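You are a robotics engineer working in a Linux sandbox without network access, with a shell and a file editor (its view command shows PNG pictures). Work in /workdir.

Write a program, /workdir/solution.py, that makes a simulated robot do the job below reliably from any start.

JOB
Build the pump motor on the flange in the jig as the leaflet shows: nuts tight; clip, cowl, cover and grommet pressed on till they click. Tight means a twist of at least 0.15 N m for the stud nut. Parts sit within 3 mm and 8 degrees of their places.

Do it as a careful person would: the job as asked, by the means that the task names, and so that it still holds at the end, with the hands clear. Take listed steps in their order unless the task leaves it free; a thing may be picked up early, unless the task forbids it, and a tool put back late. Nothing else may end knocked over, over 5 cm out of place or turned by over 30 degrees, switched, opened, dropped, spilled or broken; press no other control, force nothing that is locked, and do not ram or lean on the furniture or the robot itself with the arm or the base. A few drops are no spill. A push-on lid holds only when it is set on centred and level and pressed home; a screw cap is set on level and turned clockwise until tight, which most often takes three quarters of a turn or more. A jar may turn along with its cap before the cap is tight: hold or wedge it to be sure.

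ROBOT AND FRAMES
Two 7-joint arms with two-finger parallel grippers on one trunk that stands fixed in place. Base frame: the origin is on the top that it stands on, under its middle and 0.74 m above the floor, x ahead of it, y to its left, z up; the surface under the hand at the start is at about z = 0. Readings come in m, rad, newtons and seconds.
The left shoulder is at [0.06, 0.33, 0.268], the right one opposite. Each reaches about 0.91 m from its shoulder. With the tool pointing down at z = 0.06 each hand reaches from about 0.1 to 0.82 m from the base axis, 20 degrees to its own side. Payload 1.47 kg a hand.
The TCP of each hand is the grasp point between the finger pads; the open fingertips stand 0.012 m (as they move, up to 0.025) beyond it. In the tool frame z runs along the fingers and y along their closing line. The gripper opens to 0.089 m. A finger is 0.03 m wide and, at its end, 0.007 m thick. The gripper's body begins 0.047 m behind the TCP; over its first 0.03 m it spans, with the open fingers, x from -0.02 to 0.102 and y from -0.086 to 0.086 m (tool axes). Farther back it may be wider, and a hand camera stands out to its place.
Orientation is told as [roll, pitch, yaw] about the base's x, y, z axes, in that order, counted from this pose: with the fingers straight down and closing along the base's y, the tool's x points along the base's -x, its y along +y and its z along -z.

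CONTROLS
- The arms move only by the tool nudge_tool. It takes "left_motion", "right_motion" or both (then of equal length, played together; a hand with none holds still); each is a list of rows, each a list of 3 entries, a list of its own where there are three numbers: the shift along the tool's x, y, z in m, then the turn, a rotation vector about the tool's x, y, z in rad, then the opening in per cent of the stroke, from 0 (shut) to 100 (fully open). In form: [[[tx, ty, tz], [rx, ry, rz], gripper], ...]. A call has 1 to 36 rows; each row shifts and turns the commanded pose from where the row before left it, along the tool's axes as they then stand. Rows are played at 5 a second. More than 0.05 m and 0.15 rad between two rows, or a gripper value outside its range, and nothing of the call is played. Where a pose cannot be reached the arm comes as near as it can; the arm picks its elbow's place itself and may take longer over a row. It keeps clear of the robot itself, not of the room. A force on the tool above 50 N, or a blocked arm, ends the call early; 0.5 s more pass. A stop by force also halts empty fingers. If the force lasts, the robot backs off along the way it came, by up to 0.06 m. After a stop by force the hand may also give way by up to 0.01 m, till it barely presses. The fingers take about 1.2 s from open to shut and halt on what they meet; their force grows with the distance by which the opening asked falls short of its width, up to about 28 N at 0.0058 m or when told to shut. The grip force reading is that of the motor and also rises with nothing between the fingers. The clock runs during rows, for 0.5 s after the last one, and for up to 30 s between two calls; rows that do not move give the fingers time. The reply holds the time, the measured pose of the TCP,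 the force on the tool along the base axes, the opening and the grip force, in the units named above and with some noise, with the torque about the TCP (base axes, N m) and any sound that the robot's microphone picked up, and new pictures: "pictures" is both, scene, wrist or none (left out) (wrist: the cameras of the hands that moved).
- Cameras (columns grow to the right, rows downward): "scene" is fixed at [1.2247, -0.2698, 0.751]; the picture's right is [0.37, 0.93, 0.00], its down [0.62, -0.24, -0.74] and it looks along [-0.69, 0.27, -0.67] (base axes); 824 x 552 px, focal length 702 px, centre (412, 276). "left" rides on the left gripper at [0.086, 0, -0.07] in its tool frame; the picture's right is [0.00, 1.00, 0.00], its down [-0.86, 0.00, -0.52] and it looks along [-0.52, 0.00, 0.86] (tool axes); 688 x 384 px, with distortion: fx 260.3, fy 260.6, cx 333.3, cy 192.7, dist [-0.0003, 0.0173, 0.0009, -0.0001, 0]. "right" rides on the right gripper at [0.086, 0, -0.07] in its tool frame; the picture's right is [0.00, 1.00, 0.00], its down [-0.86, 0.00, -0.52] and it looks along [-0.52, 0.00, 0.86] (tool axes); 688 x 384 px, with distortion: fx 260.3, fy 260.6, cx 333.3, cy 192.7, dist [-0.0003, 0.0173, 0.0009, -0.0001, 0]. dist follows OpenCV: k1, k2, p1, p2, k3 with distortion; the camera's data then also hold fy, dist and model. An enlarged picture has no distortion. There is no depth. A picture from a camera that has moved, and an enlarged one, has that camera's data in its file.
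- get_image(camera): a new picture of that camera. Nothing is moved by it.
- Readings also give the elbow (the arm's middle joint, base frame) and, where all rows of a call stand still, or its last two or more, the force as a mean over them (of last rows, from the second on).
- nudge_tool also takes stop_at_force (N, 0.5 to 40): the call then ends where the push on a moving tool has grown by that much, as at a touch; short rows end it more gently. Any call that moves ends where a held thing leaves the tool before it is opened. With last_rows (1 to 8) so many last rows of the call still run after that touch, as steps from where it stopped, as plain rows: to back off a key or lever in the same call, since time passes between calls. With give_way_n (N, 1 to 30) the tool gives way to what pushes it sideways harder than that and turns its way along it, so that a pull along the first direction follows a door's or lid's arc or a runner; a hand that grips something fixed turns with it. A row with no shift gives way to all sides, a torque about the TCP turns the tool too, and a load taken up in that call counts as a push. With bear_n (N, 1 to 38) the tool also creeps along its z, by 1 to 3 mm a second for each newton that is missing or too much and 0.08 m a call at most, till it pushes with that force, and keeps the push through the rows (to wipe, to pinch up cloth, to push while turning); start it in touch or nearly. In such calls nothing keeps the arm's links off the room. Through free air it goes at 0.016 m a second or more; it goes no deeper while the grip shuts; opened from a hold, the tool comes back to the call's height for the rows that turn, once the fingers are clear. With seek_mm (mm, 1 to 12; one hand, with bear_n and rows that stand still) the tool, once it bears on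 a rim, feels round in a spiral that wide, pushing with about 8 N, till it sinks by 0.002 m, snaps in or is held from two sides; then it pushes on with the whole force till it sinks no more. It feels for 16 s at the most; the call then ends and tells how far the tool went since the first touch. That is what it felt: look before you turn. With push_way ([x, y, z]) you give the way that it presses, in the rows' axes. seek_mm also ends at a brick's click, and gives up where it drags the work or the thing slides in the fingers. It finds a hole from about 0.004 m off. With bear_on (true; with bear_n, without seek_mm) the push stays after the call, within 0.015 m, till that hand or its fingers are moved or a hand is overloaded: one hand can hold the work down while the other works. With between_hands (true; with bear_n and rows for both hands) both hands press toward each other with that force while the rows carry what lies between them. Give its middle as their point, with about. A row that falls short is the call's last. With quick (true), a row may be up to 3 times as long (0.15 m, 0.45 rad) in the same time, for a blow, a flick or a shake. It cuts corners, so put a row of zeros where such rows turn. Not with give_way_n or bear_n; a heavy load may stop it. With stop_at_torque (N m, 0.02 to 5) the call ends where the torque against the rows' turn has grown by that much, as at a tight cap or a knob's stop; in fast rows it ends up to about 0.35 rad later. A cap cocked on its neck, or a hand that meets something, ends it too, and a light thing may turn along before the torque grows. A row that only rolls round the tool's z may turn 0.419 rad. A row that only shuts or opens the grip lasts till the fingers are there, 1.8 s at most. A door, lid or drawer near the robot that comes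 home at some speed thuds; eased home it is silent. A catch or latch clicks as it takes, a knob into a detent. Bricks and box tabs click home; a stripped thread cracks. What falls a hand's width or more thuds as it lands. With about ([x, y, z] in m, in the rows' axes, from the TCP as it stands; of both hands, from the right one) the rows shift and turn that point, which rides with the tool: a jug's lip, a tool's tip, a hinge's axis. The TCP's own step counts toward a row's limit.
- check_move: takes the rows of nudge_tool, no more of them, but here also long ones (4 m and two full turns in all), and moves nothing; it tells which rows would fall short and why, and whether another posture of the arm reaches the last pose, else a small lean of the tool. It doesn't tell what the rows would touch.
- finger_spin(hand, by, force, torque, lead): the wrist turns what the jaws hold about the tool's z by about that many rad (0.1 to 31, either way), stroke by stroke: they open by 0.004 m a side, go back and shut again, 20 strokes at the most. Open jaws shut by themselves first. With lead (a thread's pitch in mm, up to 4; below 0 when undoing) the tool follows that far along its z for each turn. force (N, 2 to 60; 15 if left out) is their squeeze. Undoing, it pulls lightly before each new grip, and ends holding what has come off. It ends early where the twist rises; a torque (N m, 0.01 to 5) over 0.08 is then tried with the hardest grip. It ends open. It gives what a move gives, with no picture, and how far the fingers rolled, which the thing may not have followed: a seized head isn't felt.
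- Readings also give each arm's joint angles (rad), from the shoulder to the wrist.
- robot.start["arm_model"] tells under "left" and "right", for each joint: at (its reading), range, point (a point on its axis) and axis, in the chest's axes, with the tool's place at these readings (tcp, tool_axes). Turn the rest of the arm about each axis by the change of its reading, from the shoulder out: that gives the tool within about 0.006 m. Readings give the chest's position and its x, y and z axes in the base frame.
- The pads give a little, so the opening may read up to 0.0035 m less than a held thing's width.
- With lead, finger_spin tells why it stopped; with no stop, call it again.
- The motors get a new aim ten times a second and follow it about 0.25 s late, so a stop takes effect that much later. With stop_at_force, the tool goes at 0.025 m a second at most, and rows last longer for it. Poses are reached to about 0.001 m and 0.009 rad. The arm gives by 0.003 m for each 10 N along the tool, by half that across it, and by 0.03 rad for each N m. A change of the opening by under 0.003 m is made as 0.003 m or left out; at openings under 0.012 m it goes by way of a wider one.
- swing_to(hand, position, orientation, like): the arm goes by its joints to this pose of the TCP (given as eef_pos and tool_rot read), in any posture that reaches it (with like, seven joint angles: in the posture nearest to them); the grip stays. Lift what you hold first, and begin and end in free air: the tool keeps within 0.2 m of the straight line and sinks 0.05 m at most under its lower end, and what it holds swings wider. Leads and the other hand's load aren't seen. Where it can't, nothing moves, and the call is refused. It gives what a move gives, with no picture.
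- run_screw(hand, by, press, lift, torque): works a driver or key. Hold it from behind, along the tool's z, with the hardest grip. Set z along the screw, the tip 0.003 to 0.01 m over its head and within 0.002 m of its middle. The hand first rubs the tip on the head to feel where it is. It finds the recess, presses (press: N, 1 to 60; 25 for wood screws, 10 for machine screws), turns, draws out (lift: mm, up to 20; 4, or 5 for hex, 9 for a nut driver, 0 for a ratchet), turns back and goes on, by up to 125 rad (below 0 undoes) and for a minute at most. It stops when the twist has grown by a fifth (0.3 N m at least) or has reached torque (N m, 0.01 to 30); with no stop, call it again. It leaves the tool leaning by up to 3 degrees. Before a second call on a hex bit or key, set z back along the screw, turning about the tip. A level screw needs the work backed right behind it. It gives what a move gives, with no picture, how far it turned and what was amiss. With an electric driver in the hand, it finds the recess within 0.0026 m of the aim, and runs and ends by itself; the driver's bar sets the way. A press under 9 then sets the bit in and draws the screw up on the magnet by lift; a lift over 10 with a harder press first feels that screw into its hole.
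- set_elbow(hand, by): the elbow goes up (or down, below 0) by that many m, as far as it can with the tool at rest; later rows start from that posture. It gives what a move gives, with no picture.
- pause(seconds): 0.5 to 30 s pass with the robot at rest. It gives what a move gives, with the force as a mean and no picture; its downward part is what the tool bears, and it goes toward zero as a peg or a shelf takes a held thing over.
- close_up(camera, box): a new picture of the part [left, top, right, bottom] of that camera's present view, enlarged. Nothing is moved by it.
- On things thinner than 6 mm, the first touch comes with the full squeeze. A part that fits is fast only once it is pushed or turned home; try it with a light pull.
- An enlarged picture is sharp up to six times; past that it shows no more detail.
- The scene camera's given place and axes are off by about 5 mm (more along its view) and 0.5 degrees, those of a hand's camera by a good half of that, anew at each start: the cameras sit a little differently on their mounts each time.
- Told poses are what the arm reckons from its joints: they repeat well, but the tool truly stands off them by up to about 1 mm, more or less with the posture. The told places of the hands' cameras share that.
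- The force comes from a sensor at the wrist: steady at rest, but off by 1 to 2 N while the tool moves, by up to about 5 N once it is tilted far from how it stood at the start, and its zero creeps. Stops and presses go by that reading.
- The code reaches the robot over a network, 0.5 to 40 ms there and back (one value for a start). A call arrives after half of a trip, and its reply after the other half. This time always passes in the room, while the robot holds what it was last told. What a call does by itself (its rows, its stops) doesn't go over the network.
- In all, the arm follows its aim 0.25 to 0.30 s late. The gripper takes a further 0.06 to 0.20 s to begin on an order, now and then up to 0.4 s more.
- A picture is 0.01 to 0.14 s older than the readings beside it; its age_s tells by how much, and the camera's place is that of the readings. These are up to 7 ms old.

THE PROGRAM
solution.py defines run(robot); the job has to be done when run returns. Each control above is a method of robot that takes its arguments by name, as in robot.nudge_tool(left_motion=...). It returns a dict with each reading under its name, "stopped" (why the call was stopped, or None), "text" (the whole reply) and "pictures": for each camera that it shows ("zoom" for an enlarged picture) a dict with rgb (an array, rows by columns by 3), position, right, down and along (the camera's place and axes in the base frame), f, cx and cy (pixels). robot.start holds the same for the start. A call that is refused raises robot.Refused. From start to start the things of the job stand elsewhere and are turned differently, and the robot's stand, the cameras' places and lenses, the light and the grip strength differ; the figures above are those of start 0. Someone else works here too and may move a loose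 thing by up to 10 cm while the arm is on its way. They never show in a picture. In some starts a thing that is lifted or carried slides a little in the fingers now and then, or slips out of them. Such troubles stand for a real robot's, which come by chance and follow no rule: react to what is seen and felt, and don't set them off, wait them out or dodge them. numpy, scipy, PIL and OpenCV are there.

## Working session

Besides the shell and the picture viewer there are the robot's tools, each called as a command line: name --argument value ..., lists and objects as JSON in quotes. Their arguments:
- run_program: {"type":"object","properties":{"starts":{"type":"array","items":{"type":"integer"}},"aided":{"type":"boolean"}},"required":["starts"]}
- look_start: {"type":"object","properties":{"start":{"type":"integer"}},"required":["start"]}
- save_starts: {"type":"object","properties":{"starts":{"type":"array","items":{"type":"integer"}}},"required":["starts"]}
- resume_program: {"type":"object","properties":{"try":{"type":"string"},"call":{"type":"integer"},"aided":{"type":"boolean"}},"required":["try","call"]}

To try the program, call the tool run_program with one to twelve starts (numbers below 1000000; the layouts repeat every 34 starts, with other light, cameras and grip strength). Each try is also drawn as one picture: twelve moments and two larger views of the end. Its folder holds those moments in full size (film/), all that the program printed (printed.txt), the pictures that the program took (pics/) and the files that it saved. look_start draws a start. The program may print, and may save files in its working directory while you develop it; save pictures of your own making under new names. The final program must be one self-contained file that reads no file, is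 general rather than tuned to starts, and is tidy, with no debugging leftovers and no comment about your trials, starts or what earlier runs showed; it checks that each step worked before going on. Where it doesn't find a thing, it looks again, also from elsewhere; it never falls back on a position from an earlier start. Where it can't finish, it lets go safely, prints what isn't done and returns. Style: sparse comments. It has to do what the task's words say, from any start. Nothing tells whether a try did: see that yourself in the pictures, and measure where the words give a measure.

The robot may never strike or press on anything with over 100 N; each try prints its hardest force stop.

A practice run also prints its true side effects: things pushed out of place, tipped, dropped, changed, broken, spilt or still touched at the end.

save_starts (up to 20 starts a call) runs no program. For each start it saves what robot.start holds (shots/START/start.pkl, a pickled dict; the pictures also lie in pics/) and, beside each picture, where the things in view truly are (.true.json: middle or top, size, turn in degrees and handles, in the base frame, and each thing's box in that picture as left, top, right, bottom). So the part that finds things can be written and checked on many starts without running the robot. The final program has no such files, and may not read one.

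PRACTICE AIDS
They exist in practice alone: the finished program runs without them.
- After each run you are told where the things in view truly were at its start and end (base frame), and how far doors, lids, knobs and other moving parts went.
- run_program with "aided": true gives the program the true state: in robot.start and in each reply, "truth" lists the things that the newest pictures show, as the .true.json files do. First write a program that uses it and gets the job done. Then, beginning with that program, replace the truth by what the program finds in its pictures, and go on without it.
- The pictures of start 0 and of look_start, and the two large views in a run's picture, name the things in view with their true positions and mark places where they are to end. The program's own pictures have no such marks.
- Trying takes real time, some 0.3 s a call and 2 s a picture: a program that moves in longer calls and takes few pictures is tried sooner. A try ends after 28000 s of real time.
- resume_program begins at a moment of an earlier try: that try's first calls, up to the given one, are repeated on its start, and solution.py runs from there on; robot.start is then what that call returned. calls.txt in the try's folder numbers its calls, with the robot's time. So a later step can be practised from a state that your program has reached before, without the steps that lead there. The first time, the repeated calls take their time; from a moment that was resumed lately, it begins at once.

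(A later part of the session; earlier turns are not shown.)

run_program --starts '[20,21,22,23,24,25]'

```text
start 20: the program ran to its end; ended at 1312 s after 749 calls; force stops 0; side effects: none; picture: runs/046_start20/film.png
truly, at the start (base frame, m): motor bearing middle [0.378, 0.042, 0.004], turned 112.0 degrees; motor stator middle [0.273, 0.181, 0.03], turned -96.0 degrees; motor rotor middle [0.108, 0.163, 0.066], turned -25.0 degrees; motor bearing middle [0.455, 0.145, 0.004], turned -176.0 degrees; bearing spacer middle [0.188, 0.133, 0.004], turned 38.0 degrees; rear shield middle [0.713, 0.13, 0.01], turned -4.0 degrees; dust seal middle [0.31, 0.007, 0.004], turned -141.0 degrees; motor fan middle [0.586, 0.179, 0.006], turned -162.0 degrees; motor capacitor middle [0.378, 0.11, 0.019], turned 43.0 degrees; connector block middle [0.486, -0.098, 0.018], turned 173.0 degrees; stud nut middle [0.177, 0.091, 0.007], turned -75.0 degrees; stud nut middle [0.365, -0.129, 0.007], turned -23.0 degrees; stud nut middle [0.704, -0.002, 0.007], turned -8.0 degrees; fan clip middle [0.744, 0.028, 0.006], turned -134.0 degrees; motor cowl middle [0.554, -0.164, 0.023], turned -41.0 degrees; box cover middle [0.603, -0.068, 0.013], turned -95.0 degrees
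truly, at the end (base frame, m): motor bearing middle [0.5, 0.05, 0.1], turned 127.0 degrees; motor stator middle [0.5, 0.031, 0.072], turned 1.0 degrees; motor bearing middle [0.5, 0.05, 0.046], turned 140.0 degrees; rear shield middle [0.5, 0.062, 0.106], turned 0.0 degrees; dust seal middle [0.499, 0.05, 0.12], turned -156.0 degrees; motor fan middle [0.5, 0.05, 0.13], turned -177.0 degrees; motor capacitor middle [0.491, -0.004, 0.082], turned 12.0 degrees; connector block middle [0.512, -0.005, 0.081], turned -180.0 degrees; stud nut middle [0.5, 0.096, 0.115], turned -76.0 degrees; stud nut middle [0.454, 0.05, 0.115], turned -47.0 degrees; stud nut middle [0.546, 0.05, 0.115], turned -9.0 degrees; fan clip middle [0.5, 0.05, 0.143], turned 166.0 degrees; motor cowl middle [0.5, 0.05, 0.131], turned 18.0 degrees; box cover middle [0.5, -0.005, 0.099], turned 0.0 degrees; cable grommet middle [0.5, -0.005, 0.114], turned 2.0 degrees; pump motor leaflet middle [0.577, 0.327, 0.133], turned 0.0 degrees
The pump motor is built.

start 21: the program ran to its end; ended at 1348 s after 772 calls; force stops 0; side effects: none; picture: runs/046_start21/film.png
truly, at the start (base frame, m): motor bearing middle [0.55, 0.114, 0.004], turned -87.0 degrees; motor stator middle [0.826, -0.09, 0.03], turned -93.0 degrees; motor rotor middle [0.581, -0.007, 0.066], turned -48.0 degrees; motor bearing middle [0.351, 0.051, 0.004], turned -88.0 degrees; bearing spacer middle [0.488, 0.009, 0.004], turned -8.0 degrees; rear shield middle [0.208, -0.173, 0.01], turned 14.0 degrees; dust seal middle [0.657, -0.107, 0.004], turned 49.0 degrees; motor fan middle [0.267, -0.028, 0.006], turned 130.0 degrees; motor capacitor middle [0.673, 0.029, 0.019], turned -84.0 degrees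; connector block middle [0.612, -0.082, 0.018], turned 20.0 degrees; stud nut middle [0.162, -0.01, 0.007], turned 95.0 degrees; stud nut middle [0.455, 0.146, 0.007], turned 5.0 degrees; stud nut middle [0.342, -0.145, 0.007], turned -73.0 degrees; fan clip middle [0.345, -0.197, 0.006], turned 66.0 degrees; motor cowl middle [0.002, -0.12, 0.023], turned -81.0 degrees; box cover middle [0.402, 0.074, 0.013], turned 100.0 degrees
truly, at the end (base frame, m): motor bearing middle [0.4, -0.049, 0.1], turned -89.0 degrees; motor stator middle [0.4, -0.03, 0.072], turned 179.0 degrees; motor rotor middle [0.4, -0.049, 0.078], turned -50.0 degrees; motor bearing middle [0.4, -0.05, 0.046], turned -133.0 degrees; bearing spacer middle [0.4, -0.05, 0.108], turned -10.0 degrees; rear shield middle [0.4, -0.062, 0.106], turned 180.0 degrees; dust seal middle [0.4, -0.05, 0.12], turned 46.0 degrees; motor fan middle [0.4, -0.05, 0.13], turned 99.0 degrees; motor capacitor middle [0.409, 0.005, 0.082], turned -95.0 degrees; connector block middle [0.388, 0.005, 0.081], turned 179.0 degrees; stud nut middle [0.4, -0.096, 0.115], turned 69.0 degrees; stud nut middle [0.446, -0.05, 0.115], turned -134.0 degrees; stud nut middle [0.354, -0.05, 0.115], turned 12.0 degrees; fan clip middle [0.4, -0.049, 0.143], turned 156.0 degrees; motor cowl middle [0.4, -0.049, 0.131], turned -50.0 degrees; box cover middle [0.4, 0.005, 0.099], turned 180.0 degrees
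The pump motor is built.

start 22: the program ran to its end; ended at 1302 s after 753 calls; force stops 0; side effects: none; picture: runs/046_start22/film.png
truly, at the start (base frame, m): motor bearing middle [0.733, -0.102, 0.004], turned 117.0 degrees; motor stator middle [0.624, -0.177, 0.03], turned -8.0 degrees; motor rotor middle [0.472, -0.192, 0.066], turned -80.0 degrees; motor bearing middle [0.54, 0.16, 0.004], turned 135.0 degrees; bearing spacer middle [0.426, 0.039, 0.004], turned -175.0 degrees; rear shield middle [0.193, -0.169, 0.01], turned -27.0 degrees; dust seal middle [0.416, 0.089, 0.004], turned 47.0 degrees; motor fan middle [0.353, 0.101, 0.006], turned 141.0 degrees; motor capacitor middle [0.574, 0.053, 0.019], turned 155.0 degrees; connector block middle [0.672, -0.27, 0.018], turned 133.0 degrees; stud nut middle [0.13, 0.142, 0.007], turned 61.0 degrees; stud nut middle [0.534, -0.056, 0.007], turned 90.0 degrees; stud nut middle [0.383, -0.189, 0.007], turned 16.0 degrees; fan clip middle [0.18, -0.004, 0.006], turned -128.0 degrees; motor cowl middle [0.321, 0.203, 0.023], turned 38.0 degrees; box cover middle [0.051, -0.201, 0.013], turned 128.0 degrees
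truly, at the end (base frame, m): motor bearing middle [0.399, -0.05, 0.1], turned -93.0 degrees; motor stator middle [0.4, -0.031, 0.072], turned 180.0 degrees; motor rotor middle [0.399, -0.05, 0.078], turned -80.0 degrees; motor bearing middle [0.399, -0.051, 0.046], turned 149.0 degrees; bearing spacer middle [0.399, -0.05, 0.108], turned -89.0 degrees; rear shield middle [0.399, -0.063, 0.106], turned -179.0 degrees; dust seal middle [0.399, -0.051, 0.12], turned 19.0 degrees; motor fan middle [0.4, -0.051, 0.13], turned 140.0 degrees; motor capacitor middle [0.409, 0.005, 0.082], turned 169.0 degrees; connector block middle [0.387, 0.004, 0.081], turned -180.0 degrees; stud nut middle [0.4, -0.096, 0.115], turned 44.0 degrees; stud nut middle [0.353, -0.05, 0.115], turned 40.0 degrees; stud nut middle [0.445, -0.05, 0.115], turned -41.0 degrees; motor cowl middle [0.399, -0.05, 0.131], turned 37.0 degrees; box cover middle [0.4, 0.004, 0.099], turned 180.0 degrees; cable grommet middle [0.4, 0.004, 0.114], turned 131.0 degrees
The pump motor is built.

start 23: the program ran to its end; ended at 1314 s after 763 calls; force stops 0; side effects: none; picture: runs/046_start23/film.png
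truly, at the start (base frame, m): motor bearing middle [0.062, -0.07, 0.004], turned -100.0 degrees; motor stator middle [0.271, 0.16, 0.03], turned 27.0 degrees; motor rotor middle [0.261, -0.115, 0.066], turned -151.0 degrees; motor bearing middle [0.31, -0.013, 0.004], turned -140.0 degrees; bearing spacer middle [0.405, -0.074, 0.004], turned -30.0 degrees; rear shield middle [0.848, -0.066, 0.01], turned -80.0 degrees; dust seal middle [0.412, 0.119, 0.004], turned 97.0 degrees; motor fan middle [0.523, -0.091, 0.006], turned 141.0 degrees; motor capacitor middle [0.237, 0.029, 0.019], turned 135.0 degrees; connector block middle [0.371, -0.11, 0.018], turned 84.0 degrees; stud nut middle [0.765, -0.024, 0.007], turned 62.0 degrees; stud nut middle [0.508, 0.148, 0.007], turned 90.0 degrees; stud nut middle [0.454, 0.147, 0.007], turned 10.0 degrees; fan clip middle [0.634, 0.139, 0.006], turned 160.0 degrees; motor cowl middle [0.701, 0.129, 0.023], turned -20.0 degrees; box cover middle [0.825, 0.189, 0.013], turned 17.0 degrees
truly, at the end (base frame, m): motor stator middle [0.5, 0.031, 0.072], turned 0.0 degrees; motor rotor middle [0.5, 0.05, 0.078], turned -91.0 degrees; motor bearing middle [0.499, 0.05, 0.046], turned -125.0 degrees; bearing spacer middle [0.5, 0.05, 0.108], turned -15.0 degrees; rear shield middle [0.5, 0.063, 0.106], turned 0.0 degrees; dust seal middle [0.499, 0.05, 0.12], turned 82.0 degrees; motor fan middle [0.5, 0.05, 0.13], turned 170.0 degrees; motor capacitor middle [0.49, -0.004, 0.082], turned 101.0 degrees; connector block middle [0.512, -0.004, 0.081], turned -179.0 degrees; stud nut middle [0.499, 0.096, 0.115], turned 13.0 degrees; stud nut middle [0.545, 0.05, 0.115], turned 133.0 degrees; stud nut middle [0.453,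 0.05, 0.115], turned -136.0 degrees; fan clip middle [0.5, 0.05, 0.143], turned 160.0 degrees; motor cowl middle [0.5, 0.05, 0.131], turned -34.0 degrees; box cover middle [0.5, -0.005, 0.099], turned 0.0 degrees; cable grommet middle [0.5, -0.005, 0.114], turned 172.0 degrees
The pump motor is built.

start 24: the program ran to its end; ended at 1330 s after 802 calls; force stops 0; side effects: none; picture: runs/046_start24/film.png
truly, at the start (base frame, m): motor bearing middle [0.483, -0.139, 0.004], turned -42.0 degrees; motor stator middle [0.258, 0.112, 0.03], turned 2.0 degrees; motor rotor middle [0.358, 0.12, 0.066], turned 27.0 degrees; motor bearing middle [0.426, -0.092, 0.004], turned -116.0 degrees; bearing spacer middle [0.633, -0.01, 0.004], turned -15.0 degrees; rear shield middle [0.495, 0.163, 0.011], turned -176.0 degrees; dust seal middle [0.459, -0.035, 0.004], turned 28.0 degrees; motor fan middle [0.826, 0.04, 0.006], turned 80.0 degrees; motor capacitor middle [0.318, -0.005, 0.019], turned -41.0 degrees; connector block middle [0.244, -0.05, 0.018], turned 159.0 degrees; stud nut middle [0.251, 0.223, 0.007], turned -175.0 degrees; stud nut middle [0.172, 0.045, 0.007], turned 165.0 degrees; stud nut middle [0.614, 0.099, 0.007], turned -153.0 degrees; fan clip middle [0.601, 0.19, 0.006], turned 57.0 degrees; motor cowl middle [0.734, 0.05, 0.023], turned 168.0 degrees; box cover middle [0.74, -0.106, 0.013], turned 136.0 degrees
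truly, at the end (base frame, m): motor bearing middle [0.5, 0.05, 0.1], turned 12.0 degrees; motor stator middle [0.5, 0.031, 0.072], turned 0.0 degrees; motor rotor middle [0.5, 0.05, 0.078], turned -4.0 degrees; motor bearing middle [0.5, 0.05, 0.046], turned -56.0 degrees; bearing spacer middle [0.501, 0.05, 0.108], turned -15.0 degrees; rear shield middle [0.5, 0.063, 0.106], turned 0.0 degrees; dust seal middle [0.5, 0.05, 0.12], turned 59.0 degrees; motor fan middle [0.5, 0.05, 0.13], turned 124.0 degrees; motor capacitor middle [0.491, -0.004, 0.082], turned -56.0 degrees; connector block middle [0.512, -0.005, 0.081], turned 0.0 degrees; stud nut middle [0.454, 0.05, 0.115], turned 149.0 degrees; stud nut middle [0.5, 0.096, 0.115], turned 168.0 degrees; stud nut middle [0.546, 0.05, 0.115], turned 173.0 degrees; fan clip middle [0.5, 0.05, 0.143], turned 27.0 degrees; motor cowl middle [0.5, 0.05, 0.131], turned -147.0 degrees; box cover middle [0.5, -0.005, 0.099], turned 179.0 degrees
The pump motor is built.

start 25: the program ran to its end; ended at 1268 s after 754 calls; force stops 0; side effects: none; picture: runs/046_start25/film.png
truly, at the start (base frame, m): motor bearing middle [0.5, 0.126, 0.004], turned -68.0 degrees; motor stator middle [0.612, 0.237, 0.03], turned 139.0 degrees; motor rotor middle [0.541, 0.307, 0.066], turned -13.0 degrees; motor bearing middle [0.684, 0.473, 0.004], turned -61.0 degrees; bearing spacer middle [0.258, 0.18, 0.004], turned -133.0 degrees; rear shield middle [0.248, -0.033, 0.01], turned 135.0 degrees; dust seal middle [0.279, 0.405, 0.004], turned 178.0 degrees; motor fan middle [0.187, 0.213, 0.006], turned -147.0 degrees; motor capacitor middle [0.459, 0.299, 0.019], turned -33.0 degrees; connector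 block middle [0.439, 0.456, 0.018], turned 149.0 degrees; stud nut middle [0.45, -0.038, 0.007], turned -71.0 degrees; stud nut middle [0.311, 0.264, 0.007], turned -58.0 degrees; stud nut middle [0.555, 0.053, 0.007], turned 99.0 degrees; fan clip middle [0.29, 0.146, 0.006], turned 141.0 degrees; motor cowl middle [0.092, -0.089, 0.023], turned 40.0 degrees; box cover middle [0.117, 0.077, 0.013], turned 0.0 degrees
truly, at the end (base frame, m): motor bearing middle [0.389, 0.105, 0.046], turned -99.0 degrees; motor stator middle [0.375, 0.119, 0.072], turned -135.0 degrees; motor rotor middle [0.389, 0.106, 0.078], turned -73.0 degrees; motor bearing middle [0.389, 0.106, 0.1], turned -98.0 degrees; bearing spacer middle [0.389, 0.106, 0.108], turned -149.0 degrees; rear shield middle [0.398, 0.097, 0.106], turned -135.0 degrees; dust seal middle [0.389, 0.106, 0.12], turned -150.0 degrees; motor capacitor middle [0.356, 0.151, 0.082], turned -58.0 degrees; connector block middle [0.342, 0.136, 0.081], turned -134.0 degrees; stud nut middle [0.356, 0.073, 0.115], turned -13.0 degrees; stud nut middle [0.421, 0.073, 0.115], turned -30.0 degrees; stud nut middle [0.421, 0.138, 0.115], turned 143.0 degrees; fan clip middle [0.389, 0.106, 0.143], turned 127.0 degrees; motor cowl middle [0.389, 0.106, 0.131], turned 55.0 degrees; box cover middle [0.35, 0.144, 0.099], turned 45.0 degrees; cable grommet middle [0.35, 0.145, 0.114], turned -152.0 degrees
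The pump motor is built.
```

```bash
cd /workdir; md5sum solution.py; ls runs/046_start21 runs/046_start21/film; ls runs/046_start21/pics | tail -4; python3 - <<'P'
from PIL import Image
a=[Image.open(f'runs/046_start{s}/film.png') for s in (21,24)]
o=Image.new('RGB',(1280,800))
for i,x in enumerate(a): o.paste(x.crop((0,600,1280,1000)),(0,400*i))
o.save('pics/ends_21_24.png')
P
```

```text
4c3a5e3611a916a076bf8be7c9203d04  solution.py
runs/046_start21:
calls.txt
film
film.png
pics
printed.txt
solution.py

runs/046_start21/film:
00_0s.png
01_35s.png
02_73s.png
03_98s.png
04_144s.png
05_203s.png
06_280s.png
07_513s.png
08_845s.png
09_1018s.png
10_1191s.png
11_1348s.png
804_zoom.json
804_zoom.png
805_zoom.json
805_zoom.png
```

View /workdir/pics/ends_21_24.png

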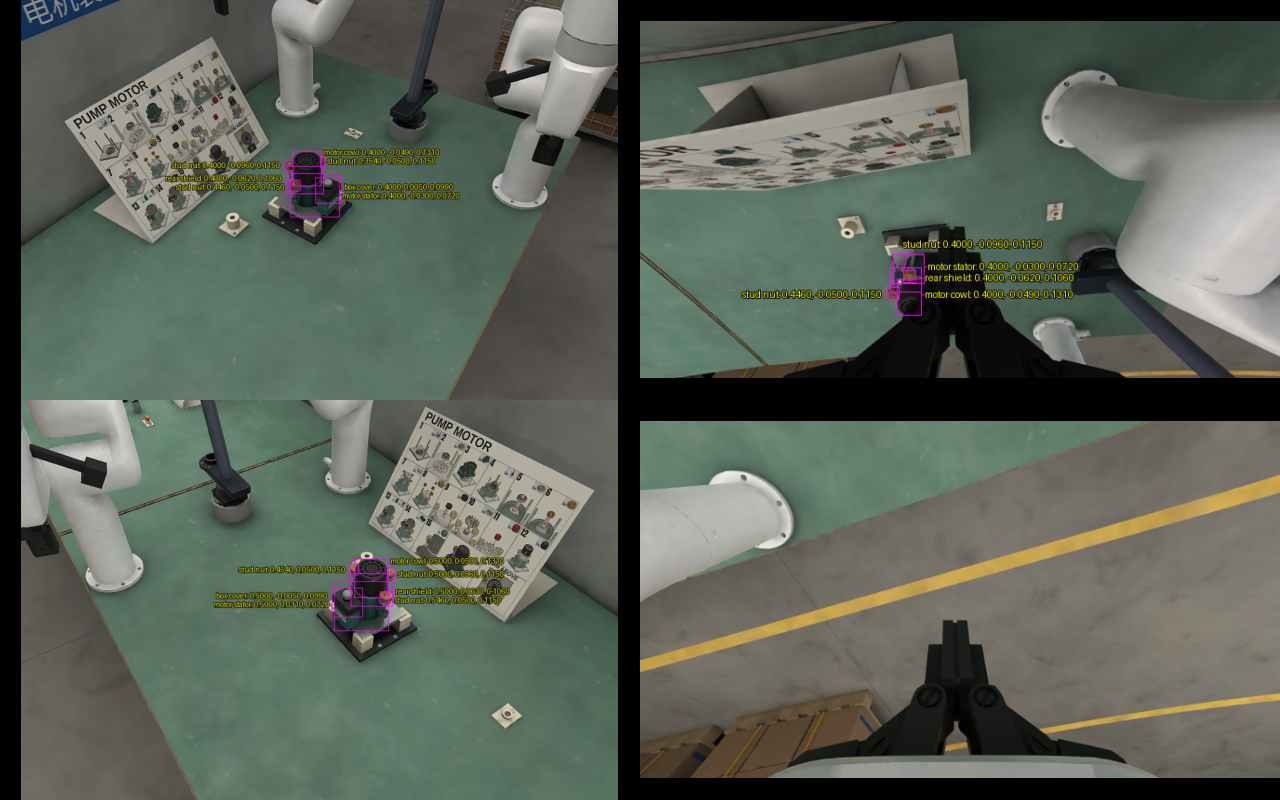

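run_program --starts '[26,27,28,29,30,31,32,33]'

```text
start 26: the program ran to its end; ended at 1365 s after 823 calls; force stops 0; side effects: none; picture: runs/047_start26/film.png
truly, at the start (base frame, m): motor bearing middle [0.434, -0.219, 0.004], turned -148.0 degrees; motor stator middle [0.152, 0.111, 0.03], turned 88.0 degrees; motor rotor middle [0.091, -0.157, 0.066], turned 39.0 degrees; motor bearing middle [0.028, 0.096, 0.004], turned -129.0 degrees; bearing spacer middle [0.26, -0.127, 0.004], turned -148.0 degrees; rear shield middle [0.591, 0.046, 0.01], turned 179.0 degrees; dust seal middle [0.405, -0.068, 0.004], turned -135.0 degrees; motor fan middle [0.367, -0.172, 0.006], turned 103.0 degrees; motor capacitor middle [0.193, -0.039, 0.019], turned 57.0 degrees; connector block middle [0.306, -0.048, 0.018], turned -34.0 degrees; stud nut middle [0.497, -0.074, 0.007], turned -58.0 degrees; stud nut middle [0.62, 0.118, 0.007], turned -85.0 degrees; stud nut middle [0.624, -0.062, 0.007], turned 36.0 degrees; fan clip middle [0.484, 0.088, 0.006], turned -177.0 degrees; motor cowl middle [0.711, -0.005, 0.023], turned -12.0 degrees; box cover middle [0.781, 0.117, 0.013], turned -152.0 degrees
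truly, at the end (base frame, m): motor bearing middle [0.4, 0.05, 0.046], turned -118.0 degrees; motor stator middle [0.399, 0.03, 0.072], turned -1.0 degrees; bearing spacer middle [0.4, 0.05, 0.108], turned 167.0 degrees; rear shield middle [0.399, 0.062, 0.106], turned 0.0 degrees; dust seal middle [0.399, 0.05, 0.12], turned -105.0 degrees; motor fan middle [0.4, 0.05, 0.13], turned 133.0 degrees; connector block middle [0.411, -0.006, 0.081], turned 179.0 degrees; stud nut middle [0.446, 0.05, 0.115], turned 15.0 degrees; stud nut middle [0.354, 0.05, 0.115], turned -129.0 degrees; stud nut middle [0.4, 0.096, 0.115], turned 28.0 degrees; fan clip middle [0.4, 0.05, 0.143], turned -177.0 degrees; motor cowl middle [0.399, 0.05, 0.131], turned -87.0 degrees; box cover middle [0.399, -0.005, 0.099], turned 179.0 degrees; cable grommet middle [0.399, -0.005, 0.114], turned 133.0 degrees; pump motor leaflet middle [0.461, 0.366, 0.133], turned 4.0 degrees
The pump motor is built.

start 27: the program ran to its end; ended at 1451 s after 864 calls; force stops 0; side effects: none; picture: runs/047_start27/film.png
truly, at the start (base frame, m): motor bearing middle [0.476, -0.116, 0.004], turned -35.0 degrees; motor stator middle [0.277, 0.041, 0.03], turned -59.0 degrees; motor rotor middle [0.223, -0.077, 0.066], turned -160.0 degrees; motor bearing middle [0.331, -0.314, 0.004], turned 78.0 degrees; bearing spacer middle [0.085, -0.17, 0.004], turned 24.0 degrees; rear shield middle [0.653, -0.277, 0.01], turned -174.0 degrees; dust seal middle [0.418, -0.042, 0.004], turned 34.0 degrees; motor fan middle [0.52, -0.363, 0.006], turned -27.0 degrees; motor capacitor middle [0.162, -0.06, 0.019], turned 6.0 degrees; connector block middle [0.148, 0.081, 0.018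], turned -143.0 degrees; stud nut middle [0.374, -0.285, 0.007], turned -51.0 degrees; stud nut middle [0.279, -0.198, 0.007], turned -136.0 degrees; stud nut middle [0.156, -0.156, 0.007], turned 171.0 degrees; fan clip middle [0.301, -0.26, 0.006], turned 32.0 degrees; motor cowl middle [0.59, -0.406, 0.023], turned -141.0 degrees; box cover middle [0.79, -0.358, 0.013], turned 171.0 degrees
truly, at the end (base frame, m): motor bearing middle [0.39, -0.177, 0.046], turned -5.0 degrees; motor stator middle [0.376, -0.19, 0.072], turned -44.0 degrees; motor bearing middle [0.389, -0.177, 0.1], turned 48.0 degrees; rear shield middle [0.398, -0.168, 0.106], turned -44.0 degrees; dust seal middle [0.389, -0.177, 0.12], turned 15.0 degrees; motor fan middle [0.389, -0.177, 0.13], turned 18.0 degrees; stud nut middle [0.356, -0.144, 0.115], turned -49.0 degrees; stud nut middle [0.422, -0.209, 0.115], turned -67.0 degrees; stud nut middle [0.422, -0.144, 0.115], turned -146.0 degrees; motor cowl middle [0.389, -0.177, 0.131], turned -141.0 degrees; box cover middle [0.351, -0.216, 0.099], turned 136.0 degrees; cable grommet middle [0.351, -0.216, 0.114], turned -68.0 degrees; pump motor leaflet middle [0.57, 0.078, 0.133], turned -47.0 degrees
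The pump motor is built.

start 28: the program ran to its end; ended at 1462 s after 832 calls; force stops 0; side effects: none; picture: runs/047_start28/film.png
truly, at the start (base frame, m): motor bearing middle [0.381, 0.078, 0.004], turned -108.0 degrees; motor stator middle [0.26, 0.143, 0.03], turned 118.0 degrees; motor rotor middle [0.315, 0.007, 0.066], turned -69.0 degrees; motor bearing middle [0.3, -0.05, 0.004], turned 36.0 degrees; bearing spacer middle [0.412, -0.181, 0.004], turned -99.0 degrees; rear shield middle [0.843, 0.245, 0.01], turned -159.0 degrees; dust seal middle [0.219, 0.023, 0.004], turned 172.0 degrees; motor fan middle [0.653, 0.08, 0.006], turned -149.0 degrees; motor capacitor middle [0.102, 0.119, 0.019], turned 7.0 degrees; connector block middle [0.184, 0.259, 0.018], turned 30.0 degrees; stud nut middle [0.373, -0.082, 0.007], turned 44.0 degrees; stud nut middle [0.39, 0.197, 0.007], turned 78.0 degrees; stud nut middle [0.741, -0.028, 0.007], turned 176.0 degrees; fan clip middle [0.698, -0.054, 0.006], turned -13.0 degrees; motor cowl middle [0.459, 0.173, 0.023], turned -161.0 degrees; box cover middle [0.636, 0.165, 0.013], turned 0.0 degrees
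truly, at the end (base frame, m): motor bearing middle [0.5, 0.05, 0.046], turned -87.0 degrees; motor stator middle [0.499, 0.031, 0.072], turned -1.0 degrees; motor rotor middle [0.5, 0.05, 0.078], turned -40.0 degrees; motor bearing middle [0.5, 0.05, 0.1], turned -24.0 degrees; bearing spacer middle [0.5, 0.05, 0.108], turned -128.0 degrees; rear shield middle [0.499, 0.063, 0.106], turned 0.0 degrees; motor fan middle [0.5, 0.05, 0.13], turned -133.0 degrees; stud nut middle [0.546, 0.051, 0.115], turned 47.0 degrees; stud nut middle [0.454, 0.051, 0.115], turned -51.0 degrees; stud nut middle [0.5, 0.097, 0.115], turned -142.0 degrees; fan clip middle [0.5, 0.05, 0.143], turned 32.0 degrees; motor cowl middle [0.499, 0.05, 0.131], turned -161.0 degrees; box cover middle [0.499, -0.004, 0.099], turned -1.0 degrees; cable grommet middle [0.499, -0.004, 0.114], turned -18.0 degrees; pump motor leaflet middle [0.454, 0.33, 0.133], turned 0.0 degrees
The pump motor is built.

start 29: the program ran to its end; ended at 1688 s after 964 calls; force stops 0; side effects: none; picture: runs/047_start29/film.png
truly, at the start (base frame, m): motor bearing middle [0.298, -0.21, 0.004], turned -140.0 degrees; motor stator middle [0.24, 0.069, 0.03], turned 21.0 degrees; motor rotor middle [0.157, 0.161, 0.066], turned -115.0 degrees; motor bearing middle [0.456, 0.219, 0.004], turned 16.0 degrees; bearing spacer middle [0.313, 0.143, 0.004], turned 158.0 degrees; rear shield middle [0.566, -0.17, 0.01], turned 127.0 degrees; dust seal middle [0.157, -0.117, 0.004], turned -136.0 degrees; motor fan middle [0.366, -0.24, 0.006], turned 137.0 degrees; motor capacitor middle [0.116, 0.016, 0.019], turned 153.0 degrees; connector block middle [0.336, 0.285, 0.018], turned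 -65.0 degrees; stud nut middle [0.507, -0.078, 0.007], turned -165.0 degrees; stud nut middle [0.468, -0.39, 0.007], turned -53.0 degrees; stud nut middle [0.272, -0.151, 0.007], turned 171.0 degrees; fan clip middle [0.321, -0.167, 0.006], turned 151.0 degrees; motor cowl middle [0.562, -0.372, 0.023], turned 167.0 degrees; box cover middle [0.436, -0.206, 0.013], turned 54.0 degrees
truly, at the end (base frame, m): motor bearing middle [0.389, -0.107, 0.046], turned -125.0 degrees; motor stator middle [0.375, -0.12, 0.072], turned -45.0 degrees; motor bearing middle [0.389, -0.106, 0.1], turned -17.0 degrees; bearing spacer middle [0.389, -0.107, 0.108], turned -174.0 degrees; rear shield middle [0.397, -0.097, 0.106], turned -45.0 degrees; motor fan middle [0.388, -0.106, 0.13], turned 168.0 degrees; connector block middle [0.36, -0.154, 0.081], turned 135.0 degrees; stud nut middle [0.421, -0.139, 0.115], turned -49.0 degrees; stud nut middle [0.421, -0.074, 0.115], turned -27.0 degrees; stud nut middle [0.356, -0.074, 0.115], turned -161.0 degrees; fan clip middle [0.389, -0.106, 0.143], turned 167.0 degrees; motor cowl middle [0.389, -0.106, 0.131], turned -177.0 degrees; box cover middle [0.35, -0.145, 0.099], turned -46.0 degrees; cable grommet middle [0.35, -0.145, 0.114], turned 0.0 degrees
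The pump motor is built.

start 30: the program ran to its end; ended at 1365 s after 831 calls; force stops 0; side effects: none; picture: runs/047_start30/film.png
truly, at the start (base frame, m): motor bearing middle [0.41, -0.352, 0.004], turned -72.0 degrees; motor stator middle [0.451, 0.021, 0.03], turned -37.0 degrees; motor rotor middle [0.236, 0.058, 0.066], turned 141.0 degrees; motor bearing middle [0.128, 0.097, 0.004], turned 150.0 degrees; bearing spacer middle [0.281, -0.153, 0.004], turned -101.0 degrees; rear shield middle [0.489, -0.236, 0.01], turned -20.0 degrees; dust seal middle [0.307, 0.124, 0.004], turned -109.0 degrees; motor fan middle [0.6, -0.356, 0.006], turned -78.0 degrees; connector block middle [0.108, 0.043, 0.018], turned -137.0 degrees; stud nut middle [0.127, -0.069, 0.007], turned -22.0 degrees; stud nut middle [0.344, -0.382, 0.007], turned 137.0 degrees; fan clip middle [0.622, -0.091, 0.006], turned 90.0 degrees; motor cowl middle [0.246, -0.311, 0.023], turned 65.0 degrees; box cover middle [0.159, -0.124, 0.013], turned -139.0 degrees; cable grommet middle [0.403, -0.169, 0.008], turned 144.0 degrees; motor flange middle [0.354, -0.071, 0.079], turned -45.0 degrees
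truly, at the end (base frame, m): motor bearing middle [0.354, -0.071, 0.1], turned -70.0 degrees; motor stator middle [0.34, -0.085, 0.072], turned -45.0 degrees; rear shield middle [0.362, -0.063, 0.106], turned -45.0 degrees; motor fan middle [0.353, -0.071, 0.13], turned -33.0 degrees; stud nut middle [0.321, -0.039, 0.115], turned -50.0 degrees; stud nut middle [0.386, -0.104, 0.115], turned 116.0 degrees; stud nut middle [0.386, -0.039, 0.115], turned -124.0 degrees; fan clip middle [0.354, -0.071, 0.143], turned 150.0 degrees; motor cowl middle [0.353, -0.071, 0.131], turned 95.0 degrees; box cover middle [0.315, -0.11, 0.099], turned -45.0 degrees; cable grommet middle [0.315, -0.11, 0.114], turned 54.0 degrees; pump motor leaflet middle [0.572, 0.169, 0.133], turned -45.0 degrees
The pump motor is built.

start 31: the program ran to its end; ended at 967 s after 354 calls; force stops 0; side effects: none; picture: runs/047_start31/film.png
truly, at the start (base frame, m): motor bearing middle [0.592, 0.062, 0.004], turned 59.0 degrees; motor stator middle [0.227, 0.067, 0.03], turned -3.0 degrees; motor rotor middle [0.291, 0.181, 0.066], turned -130.0 degrees; motor bearing middle [0.662, 0.03, 0.004], turned -153.0 degrees; bearing spacer middle [0.273, 0.242, 0.004], turned 31.0 degrees; rear shield middle [0.917, 0.188, 0.01], turned -175.0 degrees; dust seal middle [0.433, -0.175, 0.004], turned -72.0 degrees; motor fan middle [0.728, 0.121, 0.006], turned 117.0 degrees; motor capacitor middle [0.307, -0.093, 0.019], turned 17.0 degrees; connector block middle [0.067, 0.215, 0.018], turned -11.0 degrees; stud nut middle [0.588, 0.129, 0.007], turned 62.0 degrees; stud nut middle [0.393, -0.007, 0.007], turned -6.0 degrees; stud nut middle [0.572, -0.117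, 0.007], turned 140.0 degrees; fan clip middle [0.425, -0.095, 0.006], turned 0.0 degrees; motor cowl middle [0.65, -0.083, 0.023], turned -14.0 degrees; box cover middle [0.742, 0.034, 0.013], turned -160.0 degrees
truly, at the end (base frame, m): motor bearing middle [0.501, 0.05, 0.046], turned 104.0 degrees; motor stator middle [0.5, 0.031, 0.072], turned 1.0 degrees; motor rotor middle [0.5, 0.051, 0.078], turned 154.0 degrees; motor bearing middle [0.5, 0.05, 0.1], turned -123.0 degrees; bearing spacer middle [0.5, 0.051, 0.108], turned 31.0 degrees; rear shield middle [0.917, 0.188, 0.01], turned -175.0 degrees; dust seal middle [0.433, -0.175, 0.004], turned -72.0 degrees; motor fan middle [0.728, 0.121, 0.006], turned 117.0 degrees; motor capacitor middle [0.307, -0.093, 0.019], turned 17.0 degrees; connector block middle [0.067, 0.215, 0.018], turned -11.0 degrees; stud nut middle [0.588, 0.129, 0.007], turned 62.0 degrees; stud nut middle [0.393, -0.007, 0.007], turned -6.0 degrees; stud nut middle [0.572, -0.117, 0.007], turned 140.0 degrees; fan clip middle [0.425, -0.095, 0.006], turned 0.0 degrees; motor cowl middle [0.65, -0.083, 0.023], turned -14.0 degrees; box cover middle [0.742, 0.034, 0.013], turned -160.0 degrees
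Stopped: no hand can get at the shield. Not done: shield, first nut, second nut, tightening of the first nut, third nut, seal, fan, clip, cowl, connector, capacitor, cover, grommet.

start 32: the program ran to its end; ended at 1309 s after 739 calls; force stops 0; side effects: none; picture: runs/047_start32/film.png
truly, at the start (base frame, m): motor bearing middle [0.3, 0.207, 0.004], turned 49.0 degrees; motor stator middle [0.112, 0.131, 0.03], turned -87.0 degrees; motor rotor middle [0.504, -0.126, 0.066], turned 39.0 degrees; motor bearing middle [0.156, -0.019, 0.004], turned 98.0 degrees; bearing spacer middle [0.482, -0.029, 0.004], turned 45.0 degrees; rear shield middle [0.451, -0.214, 0.01], turned -143.0 degrees; dust seal middle [0.156, -0.181, 0.004], turned -163.0 degrees; motor fan middle [0.589, -0.111, 0.006], turned 76.0 degrees; motor capacitor middle [0.253, -0.087, 0.019], turned -156.0 degrees; connector block middle [0.108, -0.172, 0.018], turned 132.0 degrees; stud nut middle [0.329, -0.266, 0.007], turned 49.0 degrees; stud nut middle [0.303, -0.037, 0.007], turned -163.0 degrees; stud nut middle [0.321, 0.028, 0.007], turned -40.0 degrees; fan clip middle [0.382, -0.324, 0.006], turned -116.0 degrees; motor cowl middle [0.507, -0.376, 0.023], turned -124.0 degrees; box cover middle [0.271, -0.219, 0.013], turned -112.0 degrees
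truly, at the end (base frame, m): motor bearing middle [0.389, -0.105, 0.1], turned 19.0 degrees; motor stator middle [0.375, -0.119, 0.072], turned -45.0 degrees; motor rotor middle [0.389, -0.105, 0.078], turned 54.0 degrees; bearing spacer middle [0.389, -0.105, 0.108], turned 44.0 degrees; rear shield middle [0.398, -0.097, 0.106], turned -44.0 degrees; motor fan middle [0.389, -0.106, 0.13], turned 46.0 degrees; motor capacitor middle [0.344, -0.138, 0.082], turned -159.0 degrees; stud nut middle [0.421, -0.073, 0.115], turned 31.0 degrees; stud nut middle [0.421, -0.138, 0.115], turned -146.0 degrees; stud nut middle [0.356, -0.073, 0.115], turned -179.0 degrees; fan clip middle [0.389, -0.105, 0.143], turned -56.0 degrees; motor cowl middle [0.389, -0.106, 0.131], turned -49.0 degrees; box cover middle [0.351, -0.144, 0.099], turned -45.0 degrees; cable grommet middle [0.351, -0.144, 0.114], turned -132.0 degrees; pump motor leaflet middle [0.62, 0.137, 0.133], turned -45.0 degrees
The pump motor is built.

start 33: the program ran to its end; ended at 1505 s after 866 calls; force stops 0; side effects: none; picture: runs/047_start33/film.png
truly, at the start (base frame, m): motor bearing middle [0.371, -0.296, 0.004], turned 31.0 degrees; motor stator middle [0.104, 0.137, 0.03], turned -148.0 degrees; motor rotor middle [0.402, -0.004, 0.066], turned 103.0 degrees; motor bearing middle [0.231, 0.172, 0.004], turned 41.0 degrees; bearing spacer middle [0.196, -0.095, 0.004], turned 108.0 degrees; rear shield middle [0.506, -0.179, 0.01], turned -131.0 degrees; dust seal middle [0.249, -0.241, 0.004], turned 132.0 degrees; motor fan middle [0.53, -0.296, 0.006], turned 23.0 degrees; motor capacitor middle [0.11, -0.119, 0.019], turned -24.0 degrees; connector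 block middle [0.287, -0.07, 0.018], turned -160.0 degrees; stud nut middle [0.423, -0.08, 0.007], turned 169.0 degrees; stud nut middle [0.302, -0.262, 0.007], turned -108.0 degrees; stud nut middle [0.218, -0.268, 0.007], turned -128.0 degrees; fan clip middle [0.263, -0.007, 0.006], turned 143.0 degrees; motor cowl middle [0.437, -0.344, 0.023], turned -14.0 degrees; box cover middle [0.327, -0.365, 0.013], turned 8.0 degrees
truly, at the end (base frame, m): motor bearing middle [0.354, -0.141, 0.046], turned 91.0 degrees; motor stator middle [0.341, -0.155, 0.072], turned -45.0 degrees; motor rotor middle [0.354, -0.141, 0.078], turned 119.0 degrees; motor bearing middle [0.354, -0.141, 0.1], turned 11.0 degrees; bearing spacer middle [0.354, -0.141, 0.108], turned 109.0 degrees; rear shield middle [0.363, -0.133, 0.106], turned -45.0 degrees; dust seal middle [0.354, -0.141, 0.12], turned 164.0 degrees; motor fan middle [0.354, -0.141, 0.13], turned 83.0 degrees; connector block middle [0.324, -0.189, 0.081], turned 135.0 degrees; stud nut middle [0.387, -0.173, 0.115], turned -155.0 degrees; stud nut middle [0.321, -0.109, 0.115], turned 143.0 degrees; stud nut middle [0.386, -0.108, 0.115], turned -139.0 degrees; fan clip middle [0.354, -0.141, 0.143], turned 92.0 degrees; motor cowl middle [0.354, -0.141, 0.131], turned 1.0 degrees; box cover middle [0.316, -0.18, 0.099], turned -45.0 degrees; cable grommet middle [0.316, -0.18, 0.114], turned -98.0 degrees
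The pump motor is built.
```

```bash
cd /workdir && sed 's/^[0-9]* [0-9.]* s //' runs/046_start24/calls.txt | sort | uniq -c | sort -rn | head; cat runs/046_start24/pics/100_zoom.json 2>/dev/null | head -c 500; ls runs/046_start24/pics | head -5
```

```text
    502 nudge_tool
    185 close_up
    105 swing_to
     10 finger_spin
000_left.json
000_left.png
000_right.json
000_right.png
000_scene.json
```

```bash
cd /workdir; cp solution.py dev/solution_v3_final.py; cat dev/t7.py; ls shots | tr '\n' ' '
```

```text
from fake import *
for i in map(int,sys.argv[1:]):
    c=world(i); b=Builder(c); out=[]; t=time.time()
    for h in c.hands: h.calibrated=True
    try:
        c.activate(c.hands[0],c.jig.place); c.activate(c.hands[1],c.jig.place)
        for st in STEPS:
            if st.label.startswith('tight'): continue
            ps=sorted([p for p in c.loose if p.name==st.name],key=lambda p:norm(p.place-c.jig.place))
            if not ps: out.append(st.name+':none'); c.built.append(Thing(st.name,b.seat(st))); continue
            p=ps[0]; t1=time.time(); r=b.plan(st,p)
            if not r:
                got=shift_option(c,p)
                if got: out.append(f'{st.name}:move{p.place[:2].round(2)} t%.0f w%.0f/%.0f'%(np.degrees(np.pi-lean_of(got.pose)),got.grip.width,got.grip.tip))
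                else: out.append(f'{st.name}:NO{p.place[:2].round(2)}')
                r=got
            else:
                tl=np.degrees(np.pi-lean_of(r.pose))
                if tl>1: out.append('%s t%.0f'%(st.name,tl))
            if time.time()-t1>8: out.append('%s slow %.0f'%(st.name,time.time()-t1))
            if r:
                h=r.hand
                try:
                    c.activate(h,p.place); h.grip(r.opening); h.travel(r.joints)
                    h.move(r.pose); h.grip(r.grip.width*MM); h.held,h.hold,h.width=p,inverse(h.pose)@p.pose,h.opening; h.asked=0; b.taken=r
                    heed=h.heed
                    def hd(reply,h=h):
                        c.readings=reply; reply[h.side+'_opening']=h.width if h.held else reply[h.side+'_opening']
                        if h.held: h.held.pose=h.pose@h.hold
                    h.heed=hd
                    h.rise(0.02); b.withdraw(h)
                    pr=b.place_option(h,st,p,r.grip,inverse(h.hold))
                    if pr:
                        n=c.robot.n; mv=h.move; used=[]
                        h.move=lambda *a,**k:(used.append(len(a)),mv(*a,**k))
                        z=h.pose[2,3]; b.bring(pr,b.line_up(st,st.entry+22)@pr.hold); del h.move
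                        if used[0]==1 and pr.pose[2,3]+pr.rise-z>.03: out.append(st.name+':direct')
                        h.move(pr.pose)
                    h.held=None; h.asked=h.opening; p.pose=b.seat(st)
                    if pr:
                        op,tip=(.033,.009) if st.name=='nut' else (st.span*MM,p.shape.height)
                        b.come_over(h,st,p,op,tip)
                    b.withdraw(h)
                except Trouble as e: out.append(f"{st.name}:{e} {__import__('traceback').extract_tb(e.__traceback__)[1].name} held={bool(h.held)} {h.joints.round(2)}->{h.shunned[-1].round(2)}"); h.held=None; h.shunned.clear()
            c.loose.remove(p); p.pose=b.seat(st); c.built.append(p)
    except Trouble as e: out.append(str(e))
    print(i,'%.0fs'%(time.time()-t),c.robot.n,out,flush=True)
0 1 10 11 12 13 14 15 16 17 18 19 2 3 4 5 6 7 8 9 
```

View /workdir/runs/047_start31/film.png

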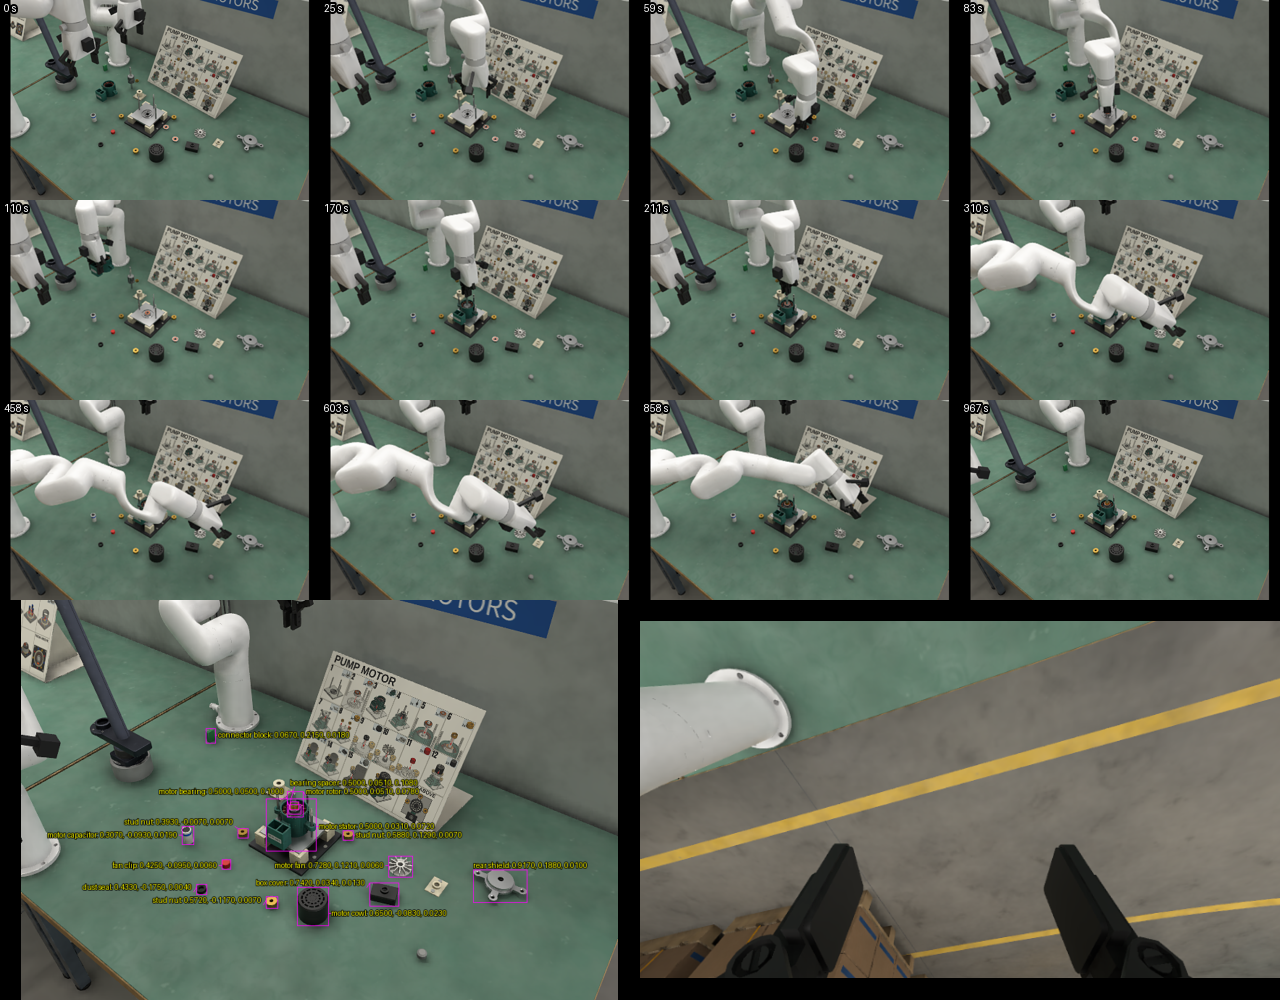

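save_starts --starts '[20,21,22,23,24,25,26,27,28,29,30,31,32,33]'

```text
shots/20: start.pkl, pics/000_scene.true.json, pics/000_right.true.json, pics/000_left.true.json
shots/21: start.pkl, pics/000_scene.true.json, pics/000_right.true.json, pics/000_left.true.json
shots/22: start.pkl, pics/000_scene.true.json, pics/000_right.true.json, pics/000_left.true.json
shots/23: start.pkl, pics/000_scene.true.json, pics/000_right.true.json, pics/000_left.true.json
shots/24: start.pkl, pics/000_scene.true.json, pics/000_right.true.json, pics/000_left.true.json
shots/25: start.pkl, pics/000_scene.true.json, pics/000_right.true.json, pics/000_left.true.json
shots/26: start.pkl, pics/000_scene.true.json, pics/000_right.true.json, pics/000_left.true.json
shots/27: start.pkl, pics/000_scene.true.json, pics/000_right.true.json, pics/000_left.true.json
shots/28: start.pkl, pics/000_scene.true.json, pics/000_right.true.json, pics/000_left.true.json
shots/29: start.pkl, pics/000_scene.true.json, pics/000_right.true.json, pics/000_left.true.json
shots/30: start.pkl, pics/000_scene.true.json, pics/000_right.true.json, pics/000_left.true.json
shots/31: start.pkl, pics/000_scene.true.json, pics/000_right.true.json, pics/000_left.true.json
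shots/32: start.pkl, pics/000_scene.true.json, pics/000_right.true.json, pics/000_left.true.json
shots/33: start.pkl, pics/000_scene.true.json, pics/000_right.true.json, pics/000_left.true.json
```

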